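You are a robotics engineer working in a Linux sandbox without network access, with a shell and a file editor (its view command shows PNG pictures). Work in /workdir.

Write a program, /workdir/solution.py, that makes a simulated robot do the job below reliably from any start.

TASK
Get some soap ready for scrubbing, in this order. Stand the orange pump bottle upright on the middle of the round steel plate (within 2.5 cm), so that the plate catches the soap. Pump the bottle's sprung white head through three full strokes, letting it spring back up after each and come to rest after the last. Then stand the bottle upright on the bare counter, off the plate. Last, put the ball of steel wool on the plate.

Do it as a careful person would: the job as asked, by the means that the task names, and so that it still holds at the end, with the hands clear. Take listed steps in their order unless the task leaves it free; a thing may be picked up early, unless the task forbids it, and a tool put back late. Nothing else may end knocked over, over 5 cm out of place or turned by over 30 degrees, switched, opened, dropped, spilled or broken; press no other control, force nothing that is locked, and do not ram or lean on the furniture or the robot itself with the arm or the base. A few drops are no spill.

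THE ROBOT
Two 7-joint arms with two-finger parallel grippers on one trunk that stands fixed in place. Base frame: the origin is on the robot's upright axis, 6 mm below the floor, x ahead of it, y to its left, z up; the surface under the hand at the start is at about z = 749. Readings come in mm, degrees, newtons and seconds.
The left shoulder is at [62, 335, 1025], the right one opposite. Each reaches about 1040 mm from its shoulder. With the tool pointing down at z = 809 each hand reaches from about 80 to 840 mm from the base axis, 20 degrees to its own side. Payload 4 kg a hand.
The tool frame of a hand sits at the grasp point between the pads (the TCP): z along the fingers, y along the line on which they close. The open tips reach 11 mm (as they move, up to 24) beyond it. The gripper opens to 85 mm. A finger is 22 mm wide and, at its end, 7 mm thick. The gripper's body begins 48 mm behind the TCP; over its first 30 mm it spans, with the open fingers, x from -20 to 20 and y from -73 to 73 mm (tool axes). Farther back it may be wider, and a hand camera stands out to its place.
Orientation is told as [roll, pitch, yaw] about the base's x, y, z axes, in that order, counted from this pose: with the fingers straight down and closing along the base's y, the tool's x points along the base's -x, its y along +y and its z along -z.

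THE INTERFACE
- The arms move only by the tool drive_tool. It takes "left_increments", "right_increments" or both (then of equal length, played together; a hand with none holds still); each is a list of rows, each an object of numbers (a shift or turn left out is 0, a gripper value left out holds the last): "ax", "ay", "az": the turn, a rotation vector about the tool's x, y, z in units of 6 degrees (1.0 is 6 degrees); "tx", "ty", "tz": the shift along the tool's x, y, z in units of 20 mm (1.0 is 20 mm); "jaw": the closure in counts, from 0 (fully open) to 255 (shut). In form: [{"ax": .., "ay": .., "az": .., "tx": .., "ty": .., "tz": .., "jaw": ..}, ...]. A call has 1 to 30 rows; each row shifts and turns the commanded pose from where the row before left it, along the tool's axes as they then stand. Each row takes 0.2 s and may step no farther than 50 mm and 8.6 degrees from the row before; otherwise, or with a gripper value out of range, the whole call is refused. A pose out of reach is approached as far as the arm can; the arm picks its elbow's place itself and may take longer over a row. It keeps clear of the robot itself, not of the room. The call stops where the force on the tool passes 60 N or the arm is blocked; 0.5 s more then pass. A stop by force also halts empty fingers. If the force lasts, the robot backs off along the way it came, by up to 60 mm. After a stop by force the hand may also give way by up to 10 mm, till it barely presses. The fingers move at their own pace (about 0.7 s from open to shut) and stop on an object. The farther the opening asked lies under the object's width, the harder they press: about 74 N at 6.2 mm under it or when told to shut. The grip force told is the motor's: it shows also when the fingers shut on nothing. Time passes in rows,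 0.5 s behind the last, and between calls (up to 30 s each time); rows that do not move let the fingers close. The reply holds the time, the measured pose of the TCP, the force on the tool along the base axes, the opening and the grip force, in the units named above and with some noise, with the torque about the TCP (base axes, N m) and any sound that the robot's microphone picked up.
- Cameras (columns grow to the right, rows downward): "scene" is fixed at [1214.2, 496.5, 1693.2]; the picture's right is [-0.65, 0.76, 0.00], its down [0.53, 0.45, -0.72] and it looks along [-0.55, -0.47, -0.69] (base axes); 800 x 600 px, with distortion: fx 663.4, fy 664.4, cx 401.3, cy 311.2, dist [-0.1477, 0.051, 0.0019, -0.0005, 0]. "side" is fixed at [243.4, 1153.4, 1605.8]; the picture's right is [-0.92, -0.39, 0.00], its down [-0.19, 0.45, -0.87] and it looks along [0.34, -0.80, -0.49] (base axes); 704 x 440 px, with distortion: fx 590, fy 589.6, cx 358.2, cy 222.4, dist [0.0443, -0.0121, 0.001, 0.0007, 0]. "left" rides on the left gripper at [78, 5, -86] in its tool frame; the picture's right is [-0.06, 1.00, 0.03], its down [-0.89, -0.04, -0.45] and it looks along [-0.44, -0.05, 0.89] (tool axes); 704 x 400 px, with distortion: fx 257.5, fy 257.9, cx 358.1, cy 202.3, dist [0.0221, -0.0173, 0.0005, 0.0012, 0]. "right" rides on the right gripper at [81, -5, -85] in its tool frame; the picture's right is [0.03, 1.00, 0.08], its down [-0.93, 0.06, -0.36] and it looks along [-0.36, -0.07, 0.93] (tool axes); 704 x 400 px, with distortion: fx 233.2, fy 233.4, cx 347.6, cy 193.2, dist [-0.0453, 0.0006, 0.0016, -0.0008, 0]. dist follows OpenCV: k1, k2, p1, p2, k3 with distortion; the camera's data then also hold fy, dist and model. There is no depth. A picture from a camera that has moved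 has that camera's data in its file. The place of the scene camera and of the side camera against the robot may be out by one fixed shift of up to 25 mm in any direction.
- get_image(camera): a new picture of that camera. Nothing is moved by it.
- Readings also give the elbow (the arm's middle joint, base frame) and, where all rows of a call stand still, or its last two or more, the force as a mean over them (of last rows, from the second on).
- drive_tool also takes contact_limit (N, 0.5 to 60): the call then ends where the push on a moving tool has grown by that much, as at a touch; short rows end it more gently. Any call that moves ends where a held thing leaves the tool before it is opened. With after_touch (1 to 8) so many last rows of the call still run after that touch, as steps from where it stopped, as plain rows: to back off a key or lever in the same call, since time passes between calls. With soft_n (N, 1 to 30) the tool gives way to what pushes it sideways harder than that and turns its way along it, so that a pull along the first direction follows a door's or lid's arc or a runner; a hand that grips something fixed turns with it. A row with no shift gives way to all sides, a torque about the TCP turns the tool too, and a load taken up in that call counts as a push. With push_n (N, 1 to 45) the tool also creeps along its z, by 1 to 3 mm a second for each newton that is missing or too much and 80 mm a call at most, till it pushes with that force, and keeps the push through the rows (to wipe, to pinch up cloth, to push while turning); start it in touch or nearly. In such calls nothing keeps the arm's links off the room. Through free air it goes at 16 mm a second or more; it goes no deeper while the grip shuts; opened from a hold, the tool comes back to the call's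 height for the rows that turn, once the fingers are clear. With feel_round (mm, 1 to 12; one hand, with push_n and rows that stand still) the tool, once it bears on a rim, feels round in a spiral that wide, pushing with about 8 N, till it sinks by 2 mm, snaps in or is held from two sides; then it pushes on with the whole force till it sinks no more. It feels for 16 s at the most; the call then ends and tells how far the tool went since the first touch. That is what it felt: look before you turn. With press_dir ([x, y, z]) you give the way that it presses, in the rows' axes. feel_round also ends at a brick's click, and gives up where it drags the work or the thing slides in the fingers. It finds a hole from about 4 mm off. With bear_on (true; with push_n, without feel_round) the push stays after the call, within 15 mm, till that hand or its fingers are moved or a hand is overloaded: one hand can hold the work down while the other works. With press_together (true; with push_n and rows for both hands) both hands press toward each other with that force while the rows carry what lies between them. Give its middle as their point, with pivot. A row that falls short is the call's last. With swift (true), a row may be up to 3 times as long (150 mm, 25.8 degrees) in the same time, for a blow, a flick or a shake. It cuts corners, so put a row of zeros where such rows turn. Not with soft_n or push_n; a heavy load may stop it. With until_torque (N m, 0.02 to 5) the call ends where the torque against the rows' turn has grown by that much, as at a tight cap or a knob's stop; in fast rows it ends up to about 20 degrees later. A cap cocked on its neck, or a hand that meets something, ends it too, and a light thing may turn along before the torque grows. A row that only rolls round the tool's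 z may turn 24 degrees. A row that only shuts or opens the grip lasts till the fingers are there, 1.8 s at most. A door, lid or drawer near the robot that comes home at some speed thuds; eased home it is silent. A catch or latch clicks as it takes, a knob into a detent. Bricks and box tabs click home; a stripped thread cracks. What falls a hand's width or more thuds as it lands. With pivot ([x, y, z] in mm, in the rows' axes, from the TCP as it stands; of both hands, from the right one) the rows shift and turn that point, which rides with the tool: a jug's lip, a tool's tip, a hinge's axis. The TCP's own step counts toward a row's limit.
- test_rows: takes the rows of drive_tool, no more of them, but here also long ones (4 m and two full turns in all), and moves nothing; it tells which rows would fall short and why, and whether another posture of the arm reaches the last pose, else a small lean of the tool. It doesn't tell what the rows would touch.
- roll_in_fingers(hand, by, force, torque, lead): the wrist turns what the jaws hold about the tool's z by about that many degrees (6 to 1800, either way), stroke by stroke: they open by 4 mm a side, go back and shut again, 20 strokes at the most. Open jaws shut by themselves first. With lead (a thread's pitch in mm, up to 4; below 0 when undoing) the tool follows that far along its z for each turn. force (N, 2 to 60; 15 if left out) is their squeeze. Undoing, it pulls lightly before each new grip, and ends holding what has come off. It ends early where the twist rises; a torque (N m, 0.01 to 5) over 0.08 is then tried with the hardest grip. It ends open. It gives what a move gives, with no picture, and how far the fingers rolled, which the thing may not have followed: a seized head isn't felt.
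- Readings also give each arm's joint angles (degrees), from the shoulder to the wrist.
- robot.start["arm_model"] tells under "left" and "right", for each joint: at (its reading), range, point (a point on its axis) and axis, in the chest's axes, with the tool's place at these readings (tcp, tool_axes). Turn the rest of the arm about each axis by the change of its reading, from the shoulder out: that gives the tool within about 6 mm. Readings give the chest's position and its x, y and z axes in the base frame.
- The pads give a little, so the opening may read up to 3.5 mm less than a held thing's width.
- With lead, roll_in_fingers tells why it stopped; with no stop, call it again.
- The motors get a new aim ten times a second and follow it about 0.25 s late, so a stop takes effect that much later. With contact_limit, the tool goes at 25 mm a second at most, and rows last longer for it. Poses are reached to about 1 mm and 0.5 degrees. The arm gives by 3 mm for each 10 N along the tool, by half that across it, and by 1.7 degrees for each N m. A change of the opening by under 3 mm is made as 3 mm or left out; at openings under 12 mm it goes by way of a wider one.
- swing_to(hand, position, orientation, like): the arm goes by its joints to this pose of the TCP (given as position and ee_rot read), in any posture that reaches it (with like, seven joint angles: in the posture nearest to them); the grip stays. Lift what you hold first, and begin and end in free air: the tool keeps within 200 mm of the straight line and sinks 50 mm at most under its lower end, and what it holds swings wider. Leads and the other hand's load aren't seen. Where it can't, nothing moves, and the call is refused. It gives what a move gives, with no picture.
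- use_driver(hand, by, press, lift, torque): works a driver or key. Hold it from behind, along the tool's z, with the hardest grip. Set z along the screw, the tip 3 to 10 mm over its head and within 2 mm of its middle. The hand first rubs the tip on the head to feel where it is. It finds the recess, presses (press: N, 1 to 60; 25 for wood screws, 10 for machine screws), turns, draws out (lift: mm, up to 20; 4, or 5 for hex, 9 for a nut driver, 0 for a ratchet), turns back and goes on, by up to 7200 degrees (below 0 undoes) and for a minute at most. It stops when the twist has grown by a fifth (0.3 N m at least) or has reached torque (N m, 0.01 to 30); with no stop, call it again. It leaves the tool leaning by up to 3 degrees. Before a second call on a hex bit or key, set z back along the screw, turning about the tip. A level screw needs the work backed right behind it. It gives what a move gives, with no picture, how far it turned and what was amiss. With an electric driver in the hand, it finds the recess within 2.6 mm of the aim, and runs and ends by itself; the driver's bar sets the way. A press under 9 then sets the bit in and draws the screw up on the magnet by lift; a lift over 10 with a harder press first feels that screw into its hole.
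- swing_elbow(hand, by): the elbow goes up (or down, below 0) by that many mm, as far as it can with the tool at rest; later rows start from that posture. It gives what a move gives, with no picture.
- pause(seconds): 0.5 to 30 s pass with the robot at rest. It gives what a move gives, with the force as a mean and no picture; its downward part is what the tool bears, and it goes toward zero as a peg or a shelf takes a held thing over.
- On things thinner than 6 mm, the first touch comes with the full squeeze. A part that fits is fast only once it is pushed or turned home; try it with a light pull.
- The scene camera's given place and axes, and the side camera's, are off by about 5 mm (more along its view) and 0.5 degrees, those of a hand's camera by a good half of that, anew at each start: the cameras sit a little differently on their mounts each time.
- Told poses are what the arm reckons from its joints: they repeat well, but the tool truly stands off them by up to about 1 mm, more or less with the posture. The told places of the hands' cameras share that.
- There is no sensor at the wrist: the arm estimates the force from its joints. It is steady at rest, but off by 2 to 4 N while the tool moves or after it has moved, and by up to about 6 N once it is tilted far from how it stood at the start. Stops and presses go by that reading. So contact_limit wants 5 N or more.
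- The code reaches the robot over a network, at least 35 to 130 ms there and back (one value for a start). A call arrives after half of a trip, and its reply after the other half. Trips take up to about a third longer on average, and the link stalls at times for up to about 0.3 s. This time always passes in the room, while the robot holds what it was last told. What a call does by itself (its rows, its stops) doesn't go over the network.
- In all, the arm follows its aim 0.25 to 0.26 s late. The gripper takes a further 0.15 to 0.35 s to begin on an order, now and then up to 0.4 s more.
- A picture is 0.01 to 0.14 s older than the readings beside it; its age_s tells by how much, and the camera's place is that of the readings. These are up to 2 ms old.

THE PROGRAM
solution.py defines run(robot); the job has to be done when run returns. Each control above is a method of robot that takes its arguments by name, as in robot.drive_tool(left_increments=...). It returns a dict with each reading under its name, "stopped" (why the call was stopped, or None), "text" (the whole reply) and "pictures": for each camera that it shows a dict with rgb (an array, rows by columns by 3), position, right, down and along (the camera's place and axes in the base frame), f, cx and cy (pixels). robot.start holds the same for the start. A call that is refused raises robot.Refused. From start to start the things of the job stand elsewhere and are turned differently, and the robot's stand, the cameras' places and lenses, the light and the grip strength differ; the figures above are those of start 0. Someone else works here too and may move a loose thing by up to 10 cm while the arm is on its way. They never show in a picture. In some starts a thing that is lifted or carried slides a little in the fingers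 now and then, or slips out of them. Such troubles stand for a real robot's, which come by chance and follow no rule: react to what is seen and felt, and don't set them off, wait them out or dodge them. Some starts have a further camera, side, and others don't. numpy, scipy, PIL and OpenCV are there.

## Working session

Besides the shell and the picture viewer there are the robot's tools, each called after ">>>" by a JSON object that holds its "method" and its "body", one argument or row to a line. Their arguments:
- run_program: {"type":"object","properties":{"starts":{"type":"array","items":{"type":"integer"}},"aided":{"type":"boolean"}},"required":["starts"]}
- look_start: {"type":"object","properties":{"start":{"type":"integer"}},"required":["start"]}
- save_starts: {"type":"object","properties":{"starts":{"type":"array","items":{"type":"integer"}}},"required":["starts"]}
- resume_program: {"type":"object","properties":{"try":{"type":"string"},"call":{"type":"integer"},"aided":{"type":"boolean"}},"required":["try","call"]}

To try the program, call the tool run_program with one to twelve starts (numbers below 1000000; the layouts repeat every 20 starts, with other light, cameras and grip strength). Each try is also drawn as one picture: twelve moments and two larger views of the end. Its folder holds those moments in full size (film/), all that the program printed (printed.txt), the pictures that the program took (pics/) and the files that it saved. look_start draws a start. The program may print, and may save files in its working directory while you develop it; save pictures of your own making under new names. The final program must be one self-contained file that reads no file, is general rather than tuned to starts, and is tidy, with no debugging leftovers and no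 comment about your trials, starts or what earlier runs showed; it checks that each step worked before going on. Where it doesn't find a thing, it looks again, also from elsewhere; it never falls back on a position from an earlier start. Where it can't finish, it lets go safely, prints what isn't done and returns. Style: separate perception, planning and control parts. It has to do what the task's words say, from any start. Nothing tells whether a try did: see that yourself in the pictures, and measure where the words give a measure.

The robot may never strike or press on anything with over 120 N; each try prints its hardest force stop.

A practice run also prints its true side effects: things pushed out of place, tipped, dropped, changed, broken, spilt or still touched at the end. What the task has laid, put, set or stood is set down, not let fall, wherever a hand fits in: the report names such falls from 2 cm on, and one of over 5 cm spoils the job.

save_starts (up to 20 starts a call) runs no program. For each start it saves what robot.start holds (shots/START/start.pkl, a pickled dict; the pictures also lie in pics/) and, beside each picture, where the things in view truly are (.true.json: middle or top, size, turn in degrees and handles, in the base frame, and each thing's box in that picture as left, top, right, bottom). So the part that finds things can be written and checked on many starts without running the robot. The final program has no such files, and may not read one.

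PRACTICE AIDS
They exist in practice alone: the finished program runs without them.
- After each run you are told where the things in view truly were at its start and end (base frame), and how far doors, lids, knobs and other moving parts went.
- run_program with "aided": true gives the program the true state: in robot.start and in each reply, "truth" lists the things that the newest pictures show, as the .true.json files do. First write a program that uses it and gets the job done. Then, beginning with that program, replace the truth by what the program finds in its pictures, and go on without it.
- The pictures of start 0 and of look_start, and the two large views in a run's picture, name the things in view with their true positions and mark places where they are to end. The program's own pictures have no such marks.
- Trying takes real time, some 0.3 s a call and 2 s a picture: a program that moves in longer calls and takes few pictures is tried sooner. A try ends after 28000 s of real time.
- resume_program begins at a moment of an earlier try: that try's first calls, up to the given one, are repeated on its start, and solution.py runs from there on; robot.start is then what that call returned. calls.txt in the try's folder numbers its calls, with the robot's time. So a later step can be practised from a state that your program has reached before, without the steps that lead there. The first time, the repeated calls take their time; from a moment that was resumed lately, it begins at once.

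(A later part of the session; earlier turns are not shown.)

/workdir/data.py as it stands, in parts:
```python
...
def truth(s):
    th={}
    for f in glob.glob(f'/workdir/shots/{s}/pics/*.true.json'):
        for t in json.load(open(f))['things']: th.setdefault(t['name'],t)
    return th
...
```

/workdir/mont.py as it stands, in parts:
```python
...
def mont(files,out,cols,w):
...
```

```bash
cd /workdir && ls && cat build.sh && cat src/0_head.py src/1_view.py
```

```text
base_exp.py
build.sh
cartons.pkl
data.py
geo.py
kin.py
m1.png
m2.png
m3.png
mont.py
pics
runs
shots
sol.py
solution.py
src
start0
summ.py
t_all.py
t_bottle.py
t_prof.py
#!/bin/bash
cd /workdir; cat src/[0-9]*.py > sol.py
if [ "$1" = dev ]; then cat sol.py src/debug.py > solution.py; elif [ "$1" = final ]; then cp sol.py solution.py; fi
"""Pump soap onto a steel plate, put the bottle aside and lay the steel wool on the plate.

Perception turns pictures into a Scene, planning turns a Scene into collision-free arm motions,
and control carries them out and checks each step. Lengths are in mm, in the base frame.
The shapes below are nominal: each is multiplied by a scale that is measured in the pictures.
"""
import itertools
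from dataclasses import dataclass, replace

import cv2
import numpy as np
from scipy import ndimage
from scipy.optimize import least_squares
from scipy.spatial.transform import Rotation

HANDS = ("left", "right")
UP = np.array([0.0, 0.0, 1.0])
TOOL_DOWN = np.diag([-1.0, 1.0, -1.0])
OPEN = 85.0

BOTTLE_HEIGHTS = (0.0, 5.0, 87.0, 109.0, 120.0)
BOTTLE_RADII = (29.0, 31.7, 31.7, 13.5, 13.5)
HEAD_BACK, HEAD_FRONT, HEAD_WIDTH = -9.5, 50.5, 20.5
HEAD_BOTTOM, HEAD_TOP, STROKE = 144.0, 154.0, 15.0
PLATE_RADIUS, PLATE_RIM, PLATE_FLOOR = 83.0, 14.3, 4.0
WOOL_RADIUS, WOOL_HEIGHT = 33.5, 32.0
CARTON_SIZE = (175.0, 90.0, 220.0)
COUNTER_SIZE = (978.0, 387.0)


class Failure(Exception):
    """A step could not be done."""


def unit(vector):
    return vector / np.linalg.norm(vector, axis=-1, keepdims=True)


def turn(axis, degrees):
    return Rotation.from_rotvec(np.radians(degrees) * np.asarray(axis, float)).as_matrix()


def bearing(vector):
    return np.degrees(np.arctan2(vector[1], vector[0]))


def apart(a, b):
    """Distance between two places as seen from above."""
    return np.linalg.norm((np.asarray(a) - b)[..., :2], axis=-1)


def tip_reach(width):
    """How far the finger tips stand beyond the TCP at an opening."""
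    return np.sqrt(57.0 ** 2 - (width / 2 - 5.5) ** 2) - 33.0


def outside(*excess):
    """Signed distance from a convex shape, given how far points lie beyond each pair of its faces."""
    excess = np.stack(np.broadcast_arrays(*excess))
    return np.linalg.norm(np.maximum(excess, 0), axis=0) + np.minimum(excess.max(axis=0), 0)


def box_distance(points, low, high):
    return outside(*np.moveaxis(np.maximum(np.asarray(low) - points, points - np.asarray(high)), -1, 0))


# ---------------------------------------------------------------------------------------------
# The things
# ---------------------------------------------------------------------------------------------

@dataclass
class Bottle:
    foot: np.ndarray
    scale: float
    girth: float
    nozzle: float = 0.0

    @property
    def radius(self):
        return max(BOTTLE_RADII) * self.girth

    def point(self, local):
        """Base coordinates of nominal ones: toward the nozzle, across it and up."""
        return self.foot + self.scale * np.asarray(local, float) @ turn(UP, self.nozzle).T

    def body_distance(self, points):
        height = points[..., 2] - self.foot[2]
        radius = self.girth * np.interp(height / self.scale, BOTTLE_HEIGHTS, BOTTLE_RADII)
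        return outside(apart(points, self.foot) - radius,
                       np.maximum(-height, height - BOTTLE_HEIGHTS[-1] * self.scale))

    def distance(self, points):
        local = (points - self.foot) @ turn(UP, self.nozzle) / self.scale
        head = box_distance(local, (HEAD_BACK, -HEAD_WIDTH / 2, HEAD_BOTTOM), (HEAD_FRONT, HEAD_WIDTH / 2, HEAD_TOP))
        return np.minimum(self.body_distance(points), head * self.scale)


@dataclass
class Disc:
    """A round thing that lies flat: the plate or the steel wool."""
    foot: np.ndarray
    radius: float
    height: float

    def distance(self, points):
        height = points[..., 2] - self.foot[2]
        return outside(apart(points, self.foot) - self.radius, np.maximum(-height, height - self.height))


@dataclass
class Carton:
    foot: np.ndarray
    yaw: float
    size: np.ndarray

    def distance(self, points):
        local = (points - self.foot) @ turn(UP, self.yaw)
        return box_distance(local, self.size * (-0.5, -0.5, 0), self.size * (0.5, 0.5, 1))


@dataclass
class Counter:
    """The counter top. Its own x runs to the right along the wall and its own y toward the wall."""
    middle: np.ndarray
    yaw: float
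    length: float
    depth: float

    def to_local(self, points):
        return (points - self.middle) @ turn(UP, self.yaw)

    def to_base(self, local):
        return self.middle + np.asarray(local, float) @ turn(UP, self.yaw).T

    def inset(self, points):
        """How far points lie inside the counter's outline."""
        local = np.abs(self.to_local(points))
        return np.minimum(self.length / 2 - local[..., 0], self.depth / 2 - local[..., 1])


# ---------------------------------------------------------------------------------------------
# Perception
# ---------------------------------------------------------------------------------------------

def tool_pose(readings, hand):
    angles = Rotation.from_euler("xyz", readings[hand + "_ee_rot"], degrees=True)
    return np.array(readings[hand + "_position"], float), angles.as_matrix() @ TOOL_DOWN


class View:
    """A picture with its camera's geometry and a mask of what its own fingers leave visible."""

    def __init__(self, camera, picture, readings):
        self.on_hand = camera in HANDS
        self.rgb = np.asarray(picture["rgb"], np.uint8)
        self.origin = np.array(picture["position"], float)
        self.axes = Rotation.from_matrix([picture["right"], picture["down"], picture["along"]]).as_matrix()
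        self.focal = np.array([picture["f"], picture.get("fy", picture["f"])], float)
        self.centre = np.array([picture["cx"], picture["cy"]], float)
        self.distortion = np.array(picture.get("dist", [0] * 5), float)
        self.visible = np.ones(self.rgb.shape[:2], np.uint8)
        if self.on_hand:
            self._mask_fingers(*tool_pose(readings, camera), readings[camera + "_width"])

    def _mask_fingers(self, position, rotation, width):
        tip, gap = tip_reach(width), width / 2
        parts = ((11, ((gap, tip), (gap + 8, tip), (gap, tip - 45), (gap + 10, tip - 45))),
                 (19, ((gap, tip - 42), (gap + 28, tip - 40), (75, -66), (3, -66))),
                 (22, ((0, -48), (30, -48), (0, -66), (40, -66))))
        for (half, outline), side in itertools.product(parts, (-1, 1)):
            corners = np.array([(x, side * y, z) for y, z in outline for x in (-half, half)])
            pixels = self.project(position + corners @ rotation.T).astype(np.int32)
            cv2.fillConvexPoly(self.visible, cv2.convexHull(pixels), 0)
        self.visible = cv2.erode(self.visible, round_kernel(11))

    def project(self, points):
        local = (points - self.origin) @ self.axes.T
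        flat = np.clip(local[..., :2] / np.maximum(local[..., 2:], 1e-3), -5, 5)
        x, y = flat[..., 0], flat[..., 1]
        k1, k2, p1, p2, k3 = self.distortion
        r2 = np.minimum(x * x + y * y, 1.3 * np.sum((self.centre / self.focal) ** 2))
        radial = 1 + r2 * (k1 + r2 * (k2 + r2 * k3))
        bent = np.stack([x * radial + 2 * p1 * x * y + p2 * (r2 + 2 * x * x),
                         y * radial + 2 * p2 * x * y + p1 * (r2 + 2 * y * y)], axis=-1)
        return bent * self.focal + self.centre

    def rays(self, pixels):
        bent = (np.reshape(pixels, (-1, 1, 2)) - self.centre) / self.focal
        flat = cv2.undistortPointsIter(bent, np.eye(3), self.distortion, None, None, (3, 40, 1e-7))[:, 0]
        return unit(np.c_[flat, np.ones(len(flat))] @ self.axes)

    def sample(self, image, points):
        """The values of an image of this view at a two-dimensional array of points."""
        pixels = self.project(points).astype(np.float32)
        return cv2.remap(image.astype(np.float32), pixels[..., 0], pixels[..., 1], cv2.INTER_LINEAR)

    def sees(self, points):
        return self.sample(self.visible, points) > 0.99

    def coloured(self, hue, spread, saturation):
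        hsv = cv2.cvtColor(cv2.GaussianBlur(self.rgb, (0, 0), 0.8).astype(np.float32) / 255, cv2.COLOR_RGB2HSV)
        near = np.abs((hsv[..., 0] - hue + 180) % 360 - 180) < spread
        return (near & (hsv[..., 1] > saturation) & (hsv[..., 2] > 0.15)).astype(np.uint8) & self.visible


def round_kernel(radius):
    return cv2.getStructuringElement(cv2.MORPH_ELLIPSE, (2 * int(radius) + 1,) * 2)


def blur(image, sigma):
    return cv2.GaussianBlur(image.astype(np.float32), (0, 0), sigma)


def plane_grid(middle, half_x, half_y, cell, yaw=0.0):
    """A level grid of points round a middle; columns run along the yaw's direction."""
    x, y = np.meshgrid(*(cell * np.arange(-(half // cell), half // cell + 1) for half in (half_x, half_y)))
    return middle + np.stack([x, y, np.zeros_like(x)], axis=-1) @ turn(UP, yaw).T


def blobs(mask, count, least_area=50):
    """The largest connected patches of a mask, as masks."""
    _, labels, stats, _ = cv2.connectedComponentsWithStats(cv2.morphologyEx(mask, cv2.MORPH_CLOSE, round_kernel(2)))
    order = 1 + np.argsort(-stats[1:, cv2.CC_STAT_AREA])[:count]
    return [(labels == i).astype(np.uint8) for i in order if stats[i, cv2.CC_STAT_AREA] >= least_area]


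def outline_rays(view, mask, count=120):
    """Rays through the boundary of a mask, without the parts that the fingers or the frame cut off."""
    mask = ndimage.binary_fill_holes(mask)
    clear = view.visible > 0
    rows, columns = np.nonzero((mask[:, 1:] != mask[:, :-1]) & clear[:, 1:] & clear[:, :-1])
    upright = np.c_[columns + 0.5, rows]
    rows, columns = np.nonzero((mask[1:] != mask[:-1]) & clear[1:] & clear[:-1])
    pixels = np.r_[upright, np.c_[columns, rows + 0.5]]
    return view.rays(pixels[::len(pixels) // count + 1]) if len(pixels) else np.zeros((0, 3))


def outline_error(view, rays, distance, middle, reach):
    """By how many pixels outline rays miss a solid; rays through it count little, as it may be partly hidden."""
    depth = np.linalg.norm(middle - view.origin)
    steps = np.linspace(max(depth - reach, 10), depth + reach, 70)
    miss = distance(view.origin + rays[:, None] * steps[:, None]).min(axis=1) * view.focal[0] / depth
    miss /= 1 + view.focal[0] / depth
    return np.where(miss > 0, 2 * np.log1p(np.abs(miss) / 2), np.tanh(miss))
```

```bash
cd /workdir && cat src/2_bottle.py src/3_things.py
```

```text
def orange(view):
    return view.coloured(hue=11, spread=21, saturation=0.42)


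def bottle_silhouette(view, bottle):
    angles = np.linspace(0, 2 * np.pi, 24, endpoint=False)
    ring = np.c_[np.cos(angles), np.sin(angles), np.zeros(24)]
    rings = [view.project(bottle.foot + ring * radius * bottle.girth + UP * height * bottle.scale)
             for height, radius in zip(BOTTLE_HEIGHTS, BOTTLE_RADII)]
    mask = np.zeros_like(view.visible)
    for lower, upper in zip(rings, rings[1:]):
        cv2.fillConvexPoly(mask, cv2.convexHull(np.rint(np.r_[lower, upper]).astype(np.int32)), 1)
    return mask & view.visible


def best_patch(view, patches, bottle):
    """The orange patch that matches a bottle best, and their overlap from 0 to 1."""
    expected = bottle_silhouette(view, bottle)
    scored = [(cv2.countNonZero(patch & expected) / cv2.countNonZero(patch | expected), patch) for patch in patches]
    return max(scored, key=lambda item: item[0], default=(0.0, None))


def fit_bottle(views, guess, sized):
    """Fit the body to its outlines. A bottle that is already sized keeps its size and its height."""
    outlines = []
    for view in views:
        overlap, patch = best_patch(view, blobs(orange(view), 8), guess)
        if overlap > 0.15:
            redness = blur(view.rgb @ np.array([1, -0.5, -0.5]), 0.6)
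            sharp = (redness > 0.45 * np.median(redness[patch > 0])) & (cv2.dilate(patch, round_kernel(2)) > 0)
            outlines.append((view, outline_rays(view, sharp)))

    def changed(step):
        x, y, z, tall, wide = np.r_[step, 0, 0, 0][:5]
        return replace(guess, foot=guess.foot + (x, y, z), scale=guess.scale + tall / 100, girth=guess.girth + wide / 100)

    def errors(step):
        bottle = changed(step)
        misses = [outline_error(view, rays, bottle.body_distance, guess.point((0, 0, 60)), 95)
                  * (1.0 if view.on_hand else 0.15) for view, rays in outlines]
        return np.concatenate(misses + [0.02 * step, [150 * (bottle.scale - bottle.girth)]])

    return changed(least_squares(errors, np.zeros(2 if sized else 5), x_scale=5.0, max_nfev=40).x)


def find_bottle(views, lowest, highest):
    """Find an upright bottle of unknown size, its foot between two heights, where orange patches agree."""
    patches = [blobs(orange(view), 8) for view in views]
    sights = [(view, view.rays(np.argwhere(patch).mean(axis=0)[::-1])[0])
              for view, found in zip(views, patches) for patch in found]
    best, best_score = None, 0.0
    for (first, ray_a), (second, ray_b) in itertools.combinations(sights, 2):
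        if np.linalg.norm(first.origin - second.origin) < 80:
            continue
        depths = np.linalg.lstsq(np.c_[ray_a, -ray_b], second.origin - first.origin, rcond=None)[0]
        a, b = first.origin + depths[0] * ray_a, second.origin + depths[1] * ray_b
        guess = Bottle((a + b) / 2 - 58 * UP, 1.05, 1.05)
        if depths.min() > 80 and np.linalg.norm(a - b) < 60 and lowest < guess.foot[2] < highest and a[0] > 0:
            score = sum(best_patch(view, found, guess)[0] ** 2 for view, found in zip(views, patches))
            if score > best_score:
                best, best_score = guess, score
    if best is None:
        return None
    bottle = fit_bottle(views, fit_bottle(views, best, False), False)
    overlaps = [best_patch(view, found, bottle)[0] for view, found in zip(views, patches)]
    return bottle if sorted(overlaps)[-2] > 0.45 and 0.75 < bottle.scale < 1.35 else None


def log_colour(view, points, sigma=1.0):
    return np.log(blur(view.sample(view.rgb, points), sigma) + 12)


def tone(logs):
    """Brightness and two colour contrasts; in logarithms, a colour cast only shifts them."""
    return logs @ np.array([[1 / 3, 1, -0.5], [1 / 3, 0, 1], [1 / 3, -1, -0.5]], np.float32)


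def seen_well(view, points, border):
    return cv2.erode(view.sees(points).astype(np.uint8), round_kernel(border)).astype(np.float32)


def counter_edges(views, grid):
    """Per view, the slopes of the colour along the grid's columns and rows, and where they are valid."""
    for view in views:
        along_y, along_x = np.gradient(tone(log_colour(view, grid)) * (1, 2.5, 2.5), axis=(0, 1))
        yield along_x, along_y, seen_well(view, grid, 4) * (1.0 if view.on_hand else 0.5)


def room_direction(views, bottle):
    """The direction, up to right angles, that most level edges in the room share."""
    votes = np.zeros(180)
    for along_x, along_y, weight in counter_edges(views, plane_grid(bottle.foot, 900, 900, 5)):
        tensor = np.sum((along_x + 1j * along_y) ** 2, axis=-1)
        tensor = blur(tensor.real, 2.5) + 1j * blur(tensor.imag, 2.5)
        strength = np.tanh(np.abs(tensor) / 0.004) * cv2.erode(weight, round_kernel(5))
        votes += np.histogram(np.degrees(np.angle(tensor)) / 2 % 90, 180, (0, 90), weights=strength)[0]
    return np.argmax(ndimage.gaussian_filter1d(votes, 2, mode="wrap")) / 2 + 0.25


def find_counter(views, bottle):
    """The rectangle of edges round the bottle on which the views agree at the height of its foot."""
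    cell = 5
    half_x, half_y = (int(size * bottle.scale / 2 / cell) for size in COUNTER_SIZE)
    best, best_score = None, 0.0
    for yaw in room_direction(views, bottle) - np.array([90, 180]):
        grid = plane_grid(bottle.foot, 2 * half_x * cell + 150, 2 * half_y * cell + 150, cell, yaw)
        ends, sides, total = 0, 0, 0.5
        for along_x, along_y, weight in counter_edges(views, grid):
            across = np.linalg.norm(cv2.blur(along_x, (1, 11)), axis=-1)
            lengthwise = np.linalg.norm(cv2.blur(along_y, (11, 1)), axis=-1)
            ends = ends + weight * np.tanh(np.maximum(across - 2 * lengthwise, 0) / 0.1)
            sides = sides + weight * np.tanh(np.maximum(lengthwise - 2 * across, 0) / 0.1)
            total = total + weight
        ends, sides = cv2.blur(ends / total, (1, 2 * half_y)), cv2.blur(sides / total, (2 * half_x, 1))
        near_ends, near_sides = cv2.dilate(ends, np.ones((1, 11))), cv2.dilate(sides, np.ones((5, 1)))
        score = sum(np.roll(near_ends, side * half_x, 1) + 2 * np.roll(near_sides, side * half_y, 0) for side in (-1, 1))
        score = blur(score - 4 * cv2.blur(sides, (1, 2 * half_y - 10)), 2)
        local = (grid - bottle.foot) @ turn(UP, yaw) / cell
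        score[(np.abs(local[..., 0]) > half_x) | (np.abs(local[..., 1]) > half_y)] = 0
        row, column = np.unravel_index(np.argmax(score), score.shape)
        if score[row, column] > best_score:
            left, right = (peak_near(ends[row], column + side * half_x, 14) for side in (-1, 1))
            front, back = (peak_near(sides[:, column], row + side * half_y, 7) for side in (-1, 1))
            middle = (grid[front, left] + grid[back, right]) / 2
            best, best_score = Counter(middle, yaw, (right - left) * cell, (back - front) * cell), score[row, column]
    return best


def peak_near(profile, index, spread):
    return np.argmax(profile * np.exp(-0.5 * ((np.arange(len(profile)) - index) / spread) ** 2))


def ring(inner, outer, cell):
    """Weights that average over a ring, and the outward direction at each of them as a complex number."""
    steps = cell * np.arange(-int(outer / cell) - 1, int(outer / cell) + 2)
    offset = steps + 1j * steps[:, None]
    weights = np.clip(np.minimum(np.abs(offset) - inner, outer - np.abs(offset)) / cell + 0.5, 0, 1)
    return weights / weights.sum(), np.exp(1j * np.angle(offset))


def correlate(image, kernel):
    return cv2.filter2D(image.astype(np.float32), -1, kernel.astype(np.float32), borderType=cv2.BORDER_CONSTANT)


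def rim_evidence(views, grid, cell, radii):
    """For each radius and centre, the share of that circle along which the views show an edge."""
    edges, total = 0, 0
    for view in views:
        along_y, along_x = np.gradient(tone(log_colour(view, grid, 0.8))[..., 0])
        slope, weight = (along_x + 1j * along_y) / cell, seen_well(view, grid, 3)
        edges = edges + weight * np.tanh(np.abs(slope) / 0.04) * np.exp(1j * np.angle(slope))
        total = total + weight
    evidence = []
    for radius in radii:
        weights, outward = ring(radius - cell, radius + cell, cell)
        inward = -correlate(edges.real, weights * outward.real) - correlate(edges.imag, weights * outward.imag)
        evidence.append(inward / (correlate(total, weights) + 0.3))
    return np.array(evidence)


def find_plate(views, counter, scale, radius=None):
    """The bright circle on the counter."""
    cell, height = 2.5, PLATE_RIM * scale
    grid = plane_grid(counter.middle + UP * height, counter.length / 2 + 80, counter.depth / 2 + 80, cell, counter.yaw)
    radii = PLATE_RADIUS * scale * np.arange(0.9, 1.11, 0.02) if radius is None else radius + np.arange(-2.0, 3.0, 2.0)
    evidence = rim_evidence(views, grid, cell, radii) * (counter.inset(grid) > 0)
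    size, row, column = np.unravel_index(np.argmax(evidence), evidence.shape)
    DEBUG['plate'] = evidence.max(), evidence[:, apart(grid, grid[row, column]) > 60].max()
    return Disc(grid[row, column] - UP * height, radii[size], height) if evidence.max() > 0.25 else None


def find_wool(views, counter, scale, others):
    """The round, colourless patch of fine glitter that lies clear of the other things."""
    cell, radius, height = 2.0, WOOL_RADIUS * scale, WOOL_HEIGHT * scale
    level = UP * 0.6 * height
    grid = plane_grid(counter.middle + level, counter.length / 2 + 50, counter.depth / 2 + 50, cell, counter.yaw)
    on_counter = counter.inset(grid) > 10
    glitter, total = 0, 0
    for view in views:
        weight = seen_well(view, grid, 3)
        if np.count_nonzero(weight[on_counter]) < 500:
            continue
        bright = np.log(blur(view.rgb.mean(axis=2), 0.7) + 20)
        fine = np.sqrt(np.maximum(cv2.cornerMinEigenVal(bright - blur(bright, 2.5), 5), 0))
        fine, colour = view.sample(fine, grid), tone(log_colour(view, grid, 2.0))[..., 1:]
        plain = on_counter & (weight > 0)
        tint = np.linalg.norm(colour - np.median(colour[plain], axis=0), axis=-1)
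        rough = np.clip(np.log(fine / np.percentile(fine[plain], 35) + 1e-6) - 0.6, 0, 1)
        glitter = glitter + weight * rough * np.clip((0.45 - tint) / 0.15, 0, 1)
        total = total + weight
    if np.isscalar(total):
        return None
    inner, outer = ring(-cell, radius, cell)[0], ring(radius + 4, radius + 20, cell)[0]
    evidence = (correlate(glitter, inner) / (correlate(total, inner) + 0.3)
                - correlate(glitter, outer) / (correlate(total, outer) + 0.01))
    free = np.all([on_counter] + [thing.distance(grid) > radius / 2 for thing in others], axis=0)
    evidence = blur(evidence, 1.5) * free
    row, column = np.unravel_index(np.argmax(evidence), evidence.shape)
    DEBUG['wool'] = evidence.max(), evidence[apart(grid, grid[row, column]) > 60].max()
    DEBUG['glitter'] = glitter / (total + 0.01)
    return Disc(grid[row, column] - level, radius, height) if evidence.max() > 0.3 else None


def find_carton(views, counter, scale):
    """The tall blue carton: an upright box fitted round the blue in all views."""
    size = np.array(CARTON_SIZE) * (scale, scale, 1.05)
    grid = plane_grid(counter.middle, counter.length / 2, counter.depth / 2, 10, counter.yaw)
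    hulls = []
    for view in views:
        blue = view.coloured(hue=222, spread=20, saturation=0.62)
        for patch in blobs(cv2.dilate(blue, round_kernel(5)), 1, least_area=900):
            hull = cv2.convexHull(cv2.findNonZero(patch & blue))
            hulls.append((view, cv2.fillConvexPoly(np.zeros_like(blue), hull, 1)))
    if len(hulls) < 2:
        return None
    cover = sum(view.sample(hull, grid + UP * height) for view, hull in hulls for height in (20, 70, 120, 170))
    foot = grid[np.unravel_index(np.argmax(blur(cover, 3)), cover.shape)]
    outlines = [(view, outline_rays(view, hull, 60)) for view, hull in hulls]

    def changed(step):
        return Carton(foot + (step[0], step[1], 0), step[2], size + step[3:])

    def errors(step):
        misses = [outline_error(view, rays, changed(step).distance, foot + UP * 110, 190)
                  * (1.0 if view.on_hand else 0.4) for view, rays in outlines]
        return np.concatenate(misses + [step[3:] * (0.4, 0.6, 0.06)])

    fits = [least_squares(errors, [0, 0, yaw, 0, 0, 0], x_scale=10.0, max_nfev=25) for yaw in range(0, 180, 45)]
    return changed(min(fits, key=lambda fit: fit.cost).x)


DEBUG = {}
```

```bash
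cd /workdir && cat data.py mont.py base_exp.py kin.py t_all.py; cat solution.py
```

```text
import json,glob,pickle,os,numpy as np
def starts(): return sorted((int(d) for d in os.listdir('/workdir/shots')),key=lambda s:(s%20,s))
def load(s): return pickle.load(open(f'/workdir/shots/{s}/start.pkl','rb'))
def truth(s):
    th={}
    for f in glob.glob(f'/workdir/shots/{s}/pics/*.true.json'):
        for t in json.load(open(f))['things']: th.setdefault(t['name'],t)
    return th
def views(s,side=True):
    import sol
    st=load(s); return st,[sol.View(c,p,st) for c,p in st['pictures'].items() if side or c!='side']
def true_things(t):
    import sol
    c=t['utility counter']; sc=c['size'][1]/978; z=c['top'][2]; b=t['hand wash bottle']
    o=dict(sc=sc,counter=sol.Counter(np.array(c['top']),c['yaw']-270,c['size'][1],c['size'][0]),bottle=sol.Bottle(np.array([*b['centre'][:2],b['foot_top_z'][0]]),sc,sc,b['yaw']-90),
      plate=sol.Disc(np.array([*t['steel side plate']['centre'][:2],z]),83*sc,14.3*sc),wool=sol.Disc(np.array([*t['steel scourer']['centre'][:2],z]),33.5*sc,32*sc))
    if 'washing powder box' in t:
        k=t['washing powder box']; o['carton']=sol.Carton(np.array([*k['centre'][:2],z]),k['yaw'],np.array(k['size']))
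    return o
import cv2,numpy as np,sys
def mont(files,out,cols,w):
    ims=[]
    for f in files:
        im=cv2.imread(f) if isinstance(f,str) else f
        h=int(im.shape[0]*w/im.shape[1]); ims.append(cv2.resize(im,(w,h),interpolation=cv2.INTER_AREA if w<im.shape[1] else cv2.INTER_CUBIC))
    H=max(i.shape[0] for i in ims)
    ims=[cv2.copyMakeBorder(i,0,H-i.shape[0],0,0,0) for i in ims]
    while len(ims)%cols: ims.append(ims[0]*0)
    cv2.imwrite(out,np.vstack([np.hstack(ims[i:i+cols]) for i in range(0,len(ims),cols)]))
import numpy as np, pickle, time
from scipy.spatial.transform import Rotation as Rot
D=np.diag([-1.,1,-1])
def ori(yaw,tilt=0,az=0):
    a=np.radians(az)
    return Rot.from_rotvec(np.radians(tilt)*np.array([np.sin(a),-np.cos(a),0])).as_matrix()@Rot.from_euler('z',yaw,degrees=True).as_matrix()@D
class B:
    def __init__(s,robot):
        s.r=robot; s.st=dict(robot.start); s.T={}; s.up(robot.start); s.n=0
    def up(s,rep):
        s.st.update({k:v for k,v in rep.items() if k!='pictures'})
        tr=rep.get('truth')
        if tr:
            for t in (tr['things'] if isinstance(tr,dict) else tr): s.T[t['name']]=t
        if rep.get('stopped'): print('STOP',rep['stopped'])
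        return rep
    def pose(s,h): return np.array(s.st[h+'_position']),Rot.from_euler('xyz',s.st[h+'_ee_rot'],degrees=True).as_matrix()@D
    def drive(s,h,rows,**k): return s.up(s.r.drive_tool(**{h+'_increments':rows},**k))
    def move(s,h,p,R=None,step=30,jaw=None,**k):
        p0,R0=s.pose(h); R=R0 if R is None else R; p=np.array(p,float)
        rv=Rot.from_matrix(R0.T@R).as_rotvec(); n=int(max(1,np.ceil(np.linalg.norm(p-p0)/step),np.ceil(np.degrees(np.linalg.norm(rv))/8)))
        rows=[]
        for i in range(n):
            Ri=R0@Rot.from_rotvec(rv*i/n).as_matrix(); t=Ri.T@(p-p0)/n/20; a=np.degrees(rv)/n/6
            rows.append(dict(zip(('tx','ty','tz','ax','ay','az'),map(float,[*t,*a]))))
            if jaw is not None: rows[-1]['jaw']=jaw
        for i in range(0,n,30):
            rep=s.drive(h,rows[i:i+30],**k)
            if rep['stopped']:break
        return rep
    def jaw(s,h,j): return s.drive(h,[{'jaw':j},{},{}])
    def pic(s,c,name=None):
        rep=s.up(s.r.get_image(camera=c)); s.n+=1
        p=dict(rep['pictures'][c]); p['rgb']=np.array(p['rgb'])
        pickle.dump(dict(pic=p,st={k:v for k,v in s.st.items() if k!='pictures'},T=dict(s.T)),open(f'{name or s.n}_{c}.pkl','wb'))
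    def show(s,h,tag=''): print(tag,*[s.st[h+'_'+k] for k in('position','ee_rot','force','width','grip_force','joint angles')],s.st['t'])
import numpy as np
from scipy.spatial.transform import Rotation as Rot
class Kin:
    def __init__(s,start,h):
        m=start['arm_model'][h]; C=np.array(start['chest axes'],float).T; o=np.array(start['chest position'],float)
        s.q0=np.radians(m['at']); s.lim=np.radians(m['range']); s.pt=np.array(m['point'])@C.T+o
        ax=np.array(m['axis'])@C.T; s.ax=ax/np.linalg.norm(ax,axis=1,keepdims=True)
        s.tcp=C@m['tcp']+o; s.R=Rot.from_matrix(C@np.array(m['tool_axes']).T).as_matrix()
        s.K=np.cross(np.eye(3)[None],s.ax[:,None]); s.K2=s.K@s.K
    def fk(s,q):
        q=np.atleast_2d(q); n=len(q); R=np.tile(np.eye(3),(n,1,1)); p=np.tile(s.pt[0],(n,1)); P=[];A=[]
        nxt=np.vstack([s.pt[1:],s.tcp])
        for j in range(7):
            P.append(p);A.append(R@s.ax[j]); d=(q[:,j]-s.q0[j])[:,None,None]
            R=R@(np.eye(3)+np.sin(d)*s.K[j]+(1-np.cos(d))*s.K2[j]); p=p+R@(nxt[j]-s.pt[j])
        return p,R@s.R,np.stack(P,1),np.stack(A,1)
    def ik(s,p,R,q,it=30):
        q=np.array(np.atleast_2d(q),float)
        for _ in range(it):
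            t,T,P,A=s.fk(q); e=np.c_[(p-t)/1000,0.3*Rot.from_matrix(R@T.transpose(0,2,1)).as_rotvec()]
            J=np.concatenate([np.cross(A,t[:,None]-P)/1000,0.3*A],2).transpose(0,2,1)
            dq=(J.transpose(0,2,1)@np.linalg.solve(J@J.transpose(0,2,1)+1e-4*np.eye(6),e[...,None]))[...,0]
            q+=dq/np.maximum(1,np.abs(dq).max(1,keepdims=True)/0.3)
        return q,np.linalg.norm(e,axis=1)*1000
from data import *; import sol,time,sys
from multiprocessing import Pool
def f(s):
    st,V=views(s,s%3>0); T=true_things({**truth(s%20),**truth(s%20+20),**truth(s%20+5040),**truth(s)}); z=min(st['left_position'][2],st['right_position'][2]); N=np.nan
    b=sol.find_bottle(V,z-520,z-150)
    if b is None or abs(b.foot[2]-T['bottle'].foot[2])>30: b=T['bottle']
    c=sol.find_counter(V,b); tc=T['counter']
    m=tc.to_local(c.middle); ce=[c.yaw-tc.yaw,m[0]-(c.length-tc.length)/2,m[0]+(c.length-tc.length)/2,m[1]-(c.depth-tc.depth)/2,m[1]+(c.depth-tc.depth)/2]
    p=sol.find_plate(V,c,b.scale); k=sol.find_carton(V,c,b.scale); w=sol.find_wool(V,c,b.scale,[x for x in(b,k) if x])
    ke=[sol.apart(k.foot,T['carton'].foot),(k.yaw-T['carton'].yaw+90)%180-90,k.size[2]-T['carton'].size[2]] if 'carton' in T and k else [N]*3
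    return np.r_[ce,sol.apart(p.foot,T['plate'].foot) if p else 999,100*np.array(sol.DEBUG['plate']),sol.apart(w.foot,T['wool'].foot) if w else 999,100*np.array(sol.DEBUG['wool']),ke],k
np.set_printoptions(precision=0,suppress=True,linewidth=200)
t=time.time(); R=Pool(2).map(f,starts()); E=np.array([r[0] for r in R]); print(time.time()-t,'yaw l r f b | plate | wool | carton'); print(np.nanpercentile(E,[0,10,50,90,100],axis=0))
for s,e in zip(starts(),E):
    if np.abs(e[1:5]).max()>35 or e[5]>20 or e[8]>20 or e[11]>12: print(s,e)
pickle.dump({s:r[1] for s,r in zip(starts(),R)},open('cartons.pkl','wb'))
for i in range(0,60,3):
    K=np.array([[*r[1].foot[:2],r[1].yaw%180,r[1].size[2]] if r[1] else [0]*4 for r in R[i:i+3]])
    if np.ptp(K,axis=0).max()>18: print('carton',i//3,K.ravel())
import numpy as np, pickle, time
from scipy.spatial.transform import Rotation as Rot
D=np.diag([-1.,1,-1])
def ori(yaw,tilt=0,az=0):
    a=np.radians(az)
    return Rot.from_rotvec(np.radians(tilt)*np.array([np.sin(a),-np.cos(a),0])).as_matrix()@Rot.from_euler('z',yaw,degrees=True).as_matrix()@D
class B:
    def __init__(s,robot):
        s.r=robot; s.st=dict(robot.start); s.T={}; s.up(robot.start); s.n=0
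    def up(s,rep):
        s.st.update({k:v for k,v in rep.items() if k!='pictures'})
        tr=rep.get('truth')
        if tr:
            for t in (tr['things'] if isinstance(tr,dict) else tr): s.T[t['name']]=t
        pass
        return rep
    def pose(s,h): return np.array(s.st[h+'_position']),Rot.from_euler('xyz',s.st[h+'_ee_rot'],degrees=True).as_matrix()@D
    def drive(s,h,rows,**k): return s.up(s.r.drive_tool(**{h+'_increments':rows},**k))
    def move(s,h,p,R=None,step=30,jaw=None,**k):
        p0,R0=s.pose(h); R=R0 if R is None else R; p=np.array(p,float)
        rv=Rot.from_matrix(R0.T@R).as_rotvec(); n=int(max(1,np.ceil(np.linalg.norm(p-p0)/step),np.ceil(np.degrees(np.linalg.norm(rv))/8)))
        rows=[]
        for i in range(n):
            Ri=R0@Rot.from_rotvec(rv*i/n).as_matrix(); t=Ri.T@(p-p0)/n/20; a=np.degrees(rv)/n/6
            rows.append(dict(zip(('tx','ty','tz','ax','ay','az'),map(float,[*t,*a]))))
            if jaw is not None: rows[-1]['jaw']=jaw
        for i in range(0,n,30):
            rep=s.drive(h,rows[i:i+30],**k)
            if rep['stopped']:break
        return rep
    def jaw(s,h,j): return s.drive(h,[{'jaw':j},{},{}])
    def pic(s,c,name=None):
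        rep=s.up(s.r.get_image(camera=c)); s.n+=1
        p=dict(rep['pictures'][c]); p['rgb']=np.array(p['rgb'])
        pickle.dump(dict(pic=p,st={k:v for k,v in s.st.items() if k!='pictures'},T=dict(s.T)),open(f'{name or s.n}_{c}.pkl','wb'))
    def show(s,h,tag=''): print(tag,*[s.st[h+'_'+k] for k in('position','ee_rot','force','width','grip_force','joint angles')],s.st['t'])
import numpy as np
from scipy.spatial.transform import Rotation as Rot
class Kin:
    def __init__(s,start,h):
        m=start['arm_model'][h]; C=np.array(start['chest axes'],float).T; o=np.array(start['chest position'],float)
        s.q0=np.radians(m['at']); s.lim=np.radians(m['range']); s.pt=np.array(m['point'])@C.T+o
        ax=np.array(m['axis'])@C.T; s.ax=ax/np.linalg.norm(ax,axis=1,keepdims=True)
        s.tcp=C@m['tcp']+o; s.R=Rot.from_matrix(C@np.array(m['tool_axes']).T).as_matrix()
        s.K=np.cross(np.eye(3)[None],s.ax[:,None]); s.K2=s.K@s.K
    def fk(s,q):
        q=np.atleast_2d(q); n=len(q); R=np.tile(np.eye(3),(n,1,1)); p=np.tile(s.pt[0],(n,1)); P=[];A=[]
        nxt=np.vstack([s.pt[1:],s.tcp])
        for j in range(7):
            P.append(p);A.append(R@s.ax[j]); d=(q[:,j]-s.q0[j])[:,None,None]
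            R=R@(np.eye(3)+np.sin(d)*s.K[j]+(1-np.cos(d))*s.K2[j]); p=p+R@(nxt[j]-s.pt[j])
        return p,R@s.R,np.stack(P,1),np.stack(A,1)
    def ik(s,p,R,q,it=30):
        q=np.array(np.atleast_2d(q),float)
        for _ in range(it):
            t,T,P,A=s.fk(q); e=np.c_[(p-t)/1000,0.3*Rot.from_matrix(R@T.transpose(0,2,1)).as_rotvec()]
            J=np.concatenate([np.cross(A,t[:,None]-P)/1000,0.3*A],2).transpose(0,2,1)
            dq=(J.transpose(0,2,1)@np.linalg.solve(J@J.transpose(0,2,1)+1e-4*np.eye(6),e[...,None]))[...,0]
            q+=dq/np.maximum(1,np.abs(dq).max(1,keepdims=True)/0.3)
        return q,np.linalg.norm(e,axis=1)*1000
def run(robot):
    b=B(robot); K={h:Kin(robot.start,h) for h in('left','right')}; h='left'
    def swing(h,p,R):
        q=K[h].ik(np.array(p),R,np.radians([30,30,0,80,0,50,0]))[0][0]
        b.up(robot.swing_to(hand=h,position=list(map(float,p)),orientation=Rot.from_matrix(R@D).as_euler('xyz',degrees=True).tolist(),like=np.degrees(q).tolist()))
    F=open('log.txt','w',buffering=1); last=[None]
    def sh(tag,n='hand wash bottle'):
        t=b.T[n]; v=np.r_[np.array(t['centre'])-b.st[h+'_position'],b.st[h+'_width'],t['tilt']]
        if last[0] is None or np.abs(v-last[0]).max()>2.2 or (b.st['stopped'] and tag!='down') or b.T['hand wash pump']['now']>0.1:
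            print(tag,b.st['t'],np.round(v).astype(int),b.st[h+'_grip_force'],b.T['hand wash pump']['now'],(b.st['stopped'] or '')[28:90],file=F)
        last[0]=v
    b.move('right',[420,-280,1120],ori(-40))
    bo=b.T['hand wash bottle']; c=np.array(bo['centre']); z0,z1=bo['foot_top_z']; c0=c
    R=ori(bo['yaw']+90)
    swing(h,[c[0],c[1],z1+100],R); b.jaw(h,60)
    for n in range(4):
        for k in range(3):
            c=np.array(b.T['hand wash bottle']['centre']); R=ori(b.T['hand wash bottle']['yaw']+90)
            if b.T['hand wash bottle']['tilt']>5: return
            b.move(h,[c[0],c[1],z1+70],R)
            b.move(h,[c[0],c[1],z1+27],R,step=10,contact_limit=10)
            if np.linalg.norm(c-b.T['hand wash bottle']['centre'])<3: break
            b.move(h,[c[0],c[1],z1+80],R)
        b.jaw(h,255);last[0]=None;sh('grip'); e=c0+([120,30,0] if n%2==0 else [0,0,0]); a=c
        for f in(0,.25,.5,.75,1):
            b.move(h,[*(a+f*(e-a))[:2],z1+27+35],R,step=15); sh(f'carry{f}')
            if b.st['left_width']<15 or b.st['stopped']: break
        else: rep=b.move(h,[e[0],e[1],z1+20],R,step=2,contact_limit=6); sh('down')
        b.jaw(h,60); b.move(h,b.pose(h)[0]+[0,0,45])
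```

View /workdir/start0/pics/000_scene.png

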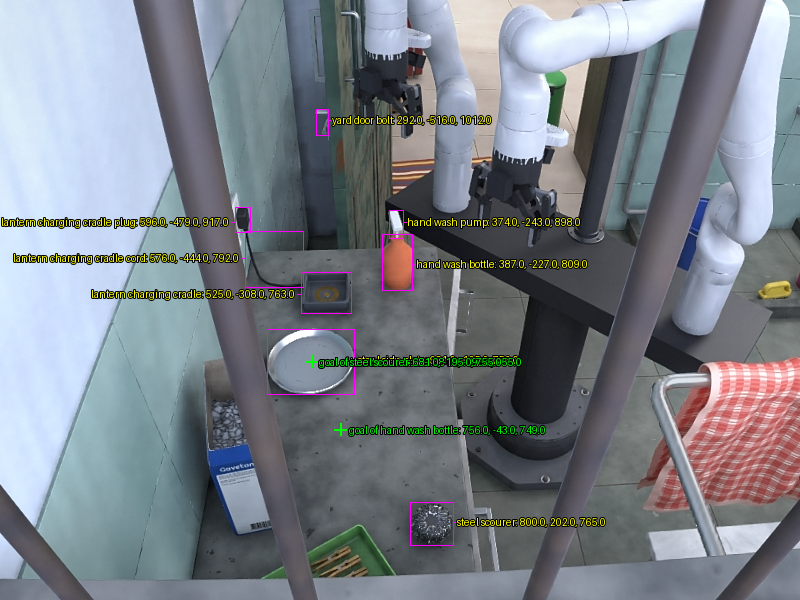

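```bash
cd /workdir && python -c "
from data import *
from mont import mont
mont([f'shots/{s}/pics/000_{c}.png' for s in (0,6,9,14) for c in ('scene','side','left','right')],'m1.png',4,480)
t=truth(0)
for k,v in t.items(): print(k,{a:b for a,b in v.items() if a not in('name','box')})
"; ls shots/0/pics; ls runs
```

```text
hand wash bottle {'centre': [387.0, -227.0, 809.0], 'size': [65.0, 65.0, 120.0], 'yaw': -39.0, 'tilt': 0, 'foot_top_z': [749.0, 869.0]}
steel side plate {'centre': [681.0, -195.0, 756.0], 'size': [166.0, 166.0, 14.0], 'yaw': 94.0, 'tilt': 0, 'foot_top_z': [749.0, 763.0]}
hand wash pump {'centre': [374.0, -243.0, 898.0], 'moves': 'slides', 'axis': [0.0, 0.0, -1.0], 'now': -0.0, 'shut_open': [0.0, 15.0]}
utility counter {'top': [756.0, -43.0, 749.0], 'size': [387.0, 978.0], 'yaw': 133.0}
steel scourer {'centre': [800.0, 202.0, 765.0], 'corners': [[767.0, 199.0, 770.0], [813.0, 169.0, 768.0], [834.0, 205.0, 770.0], [787.0, 234.0, 768.0]], 'top_z': 781.0}
yard door bolt {'centre': [292.0, -516.0, 1012.0], 'handles': [[287.0, -541.0, 1012.0]], 'moves': 'slides', 'axis': [0.82, 0.57, 0.0], 'now': 0.0, 'shut_open': [0.0, 46.0]}
lantern charging cradle plug {'centre': [596.0, -479.0, 917.0], 'size': [33.0, 37.0, 40.0], 'yaw': -137.0, 'tilt': 90, 'foot_top_z': [898.0, 935.0]}
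lantern charger wall switch {'centre': [646.0, -425.0, 921.0], 'moves': 'turns', 'axis': [-0.73, -0.68, 0.0], 'pivot': [647.0, -426.0, 920.0], 'now': -11.0, 'shut_open': [-11.0, 11.0]}
lantern charging cradle {'centre': [525.0, -308.0, 763.0], 'size': [100.0, 100.0, 29.0], 'yaw': -137.0, 'tilt': 0, 'foot_top_z': [749.0, 778.0]}
lantern charging cradle cord {'centre': [576.0, -444.0, 792.0], 'corners': [[582.0, -476.0, 798.0], [589.0, -472.0, 869.0], [540.0, -365.0, 760.0], [540.0, -365.0, 760.0]], 'top_z': 889.0}
000_left.json
000_left.png
000_left.true.json
000_right.json
000_right.png
000_right.true.json
000_scene.json
000_scene.png
000_scene.true.json
000_side.json
000_side.png
000_side.true.json
004_start0
005_start0
006_start14
007_start14
007_start34
007_start54
008_start106
008_start26
008_start46
008_start6
008_start66
008_start86
009_start126
009_start146
009_start166
009_start66
```

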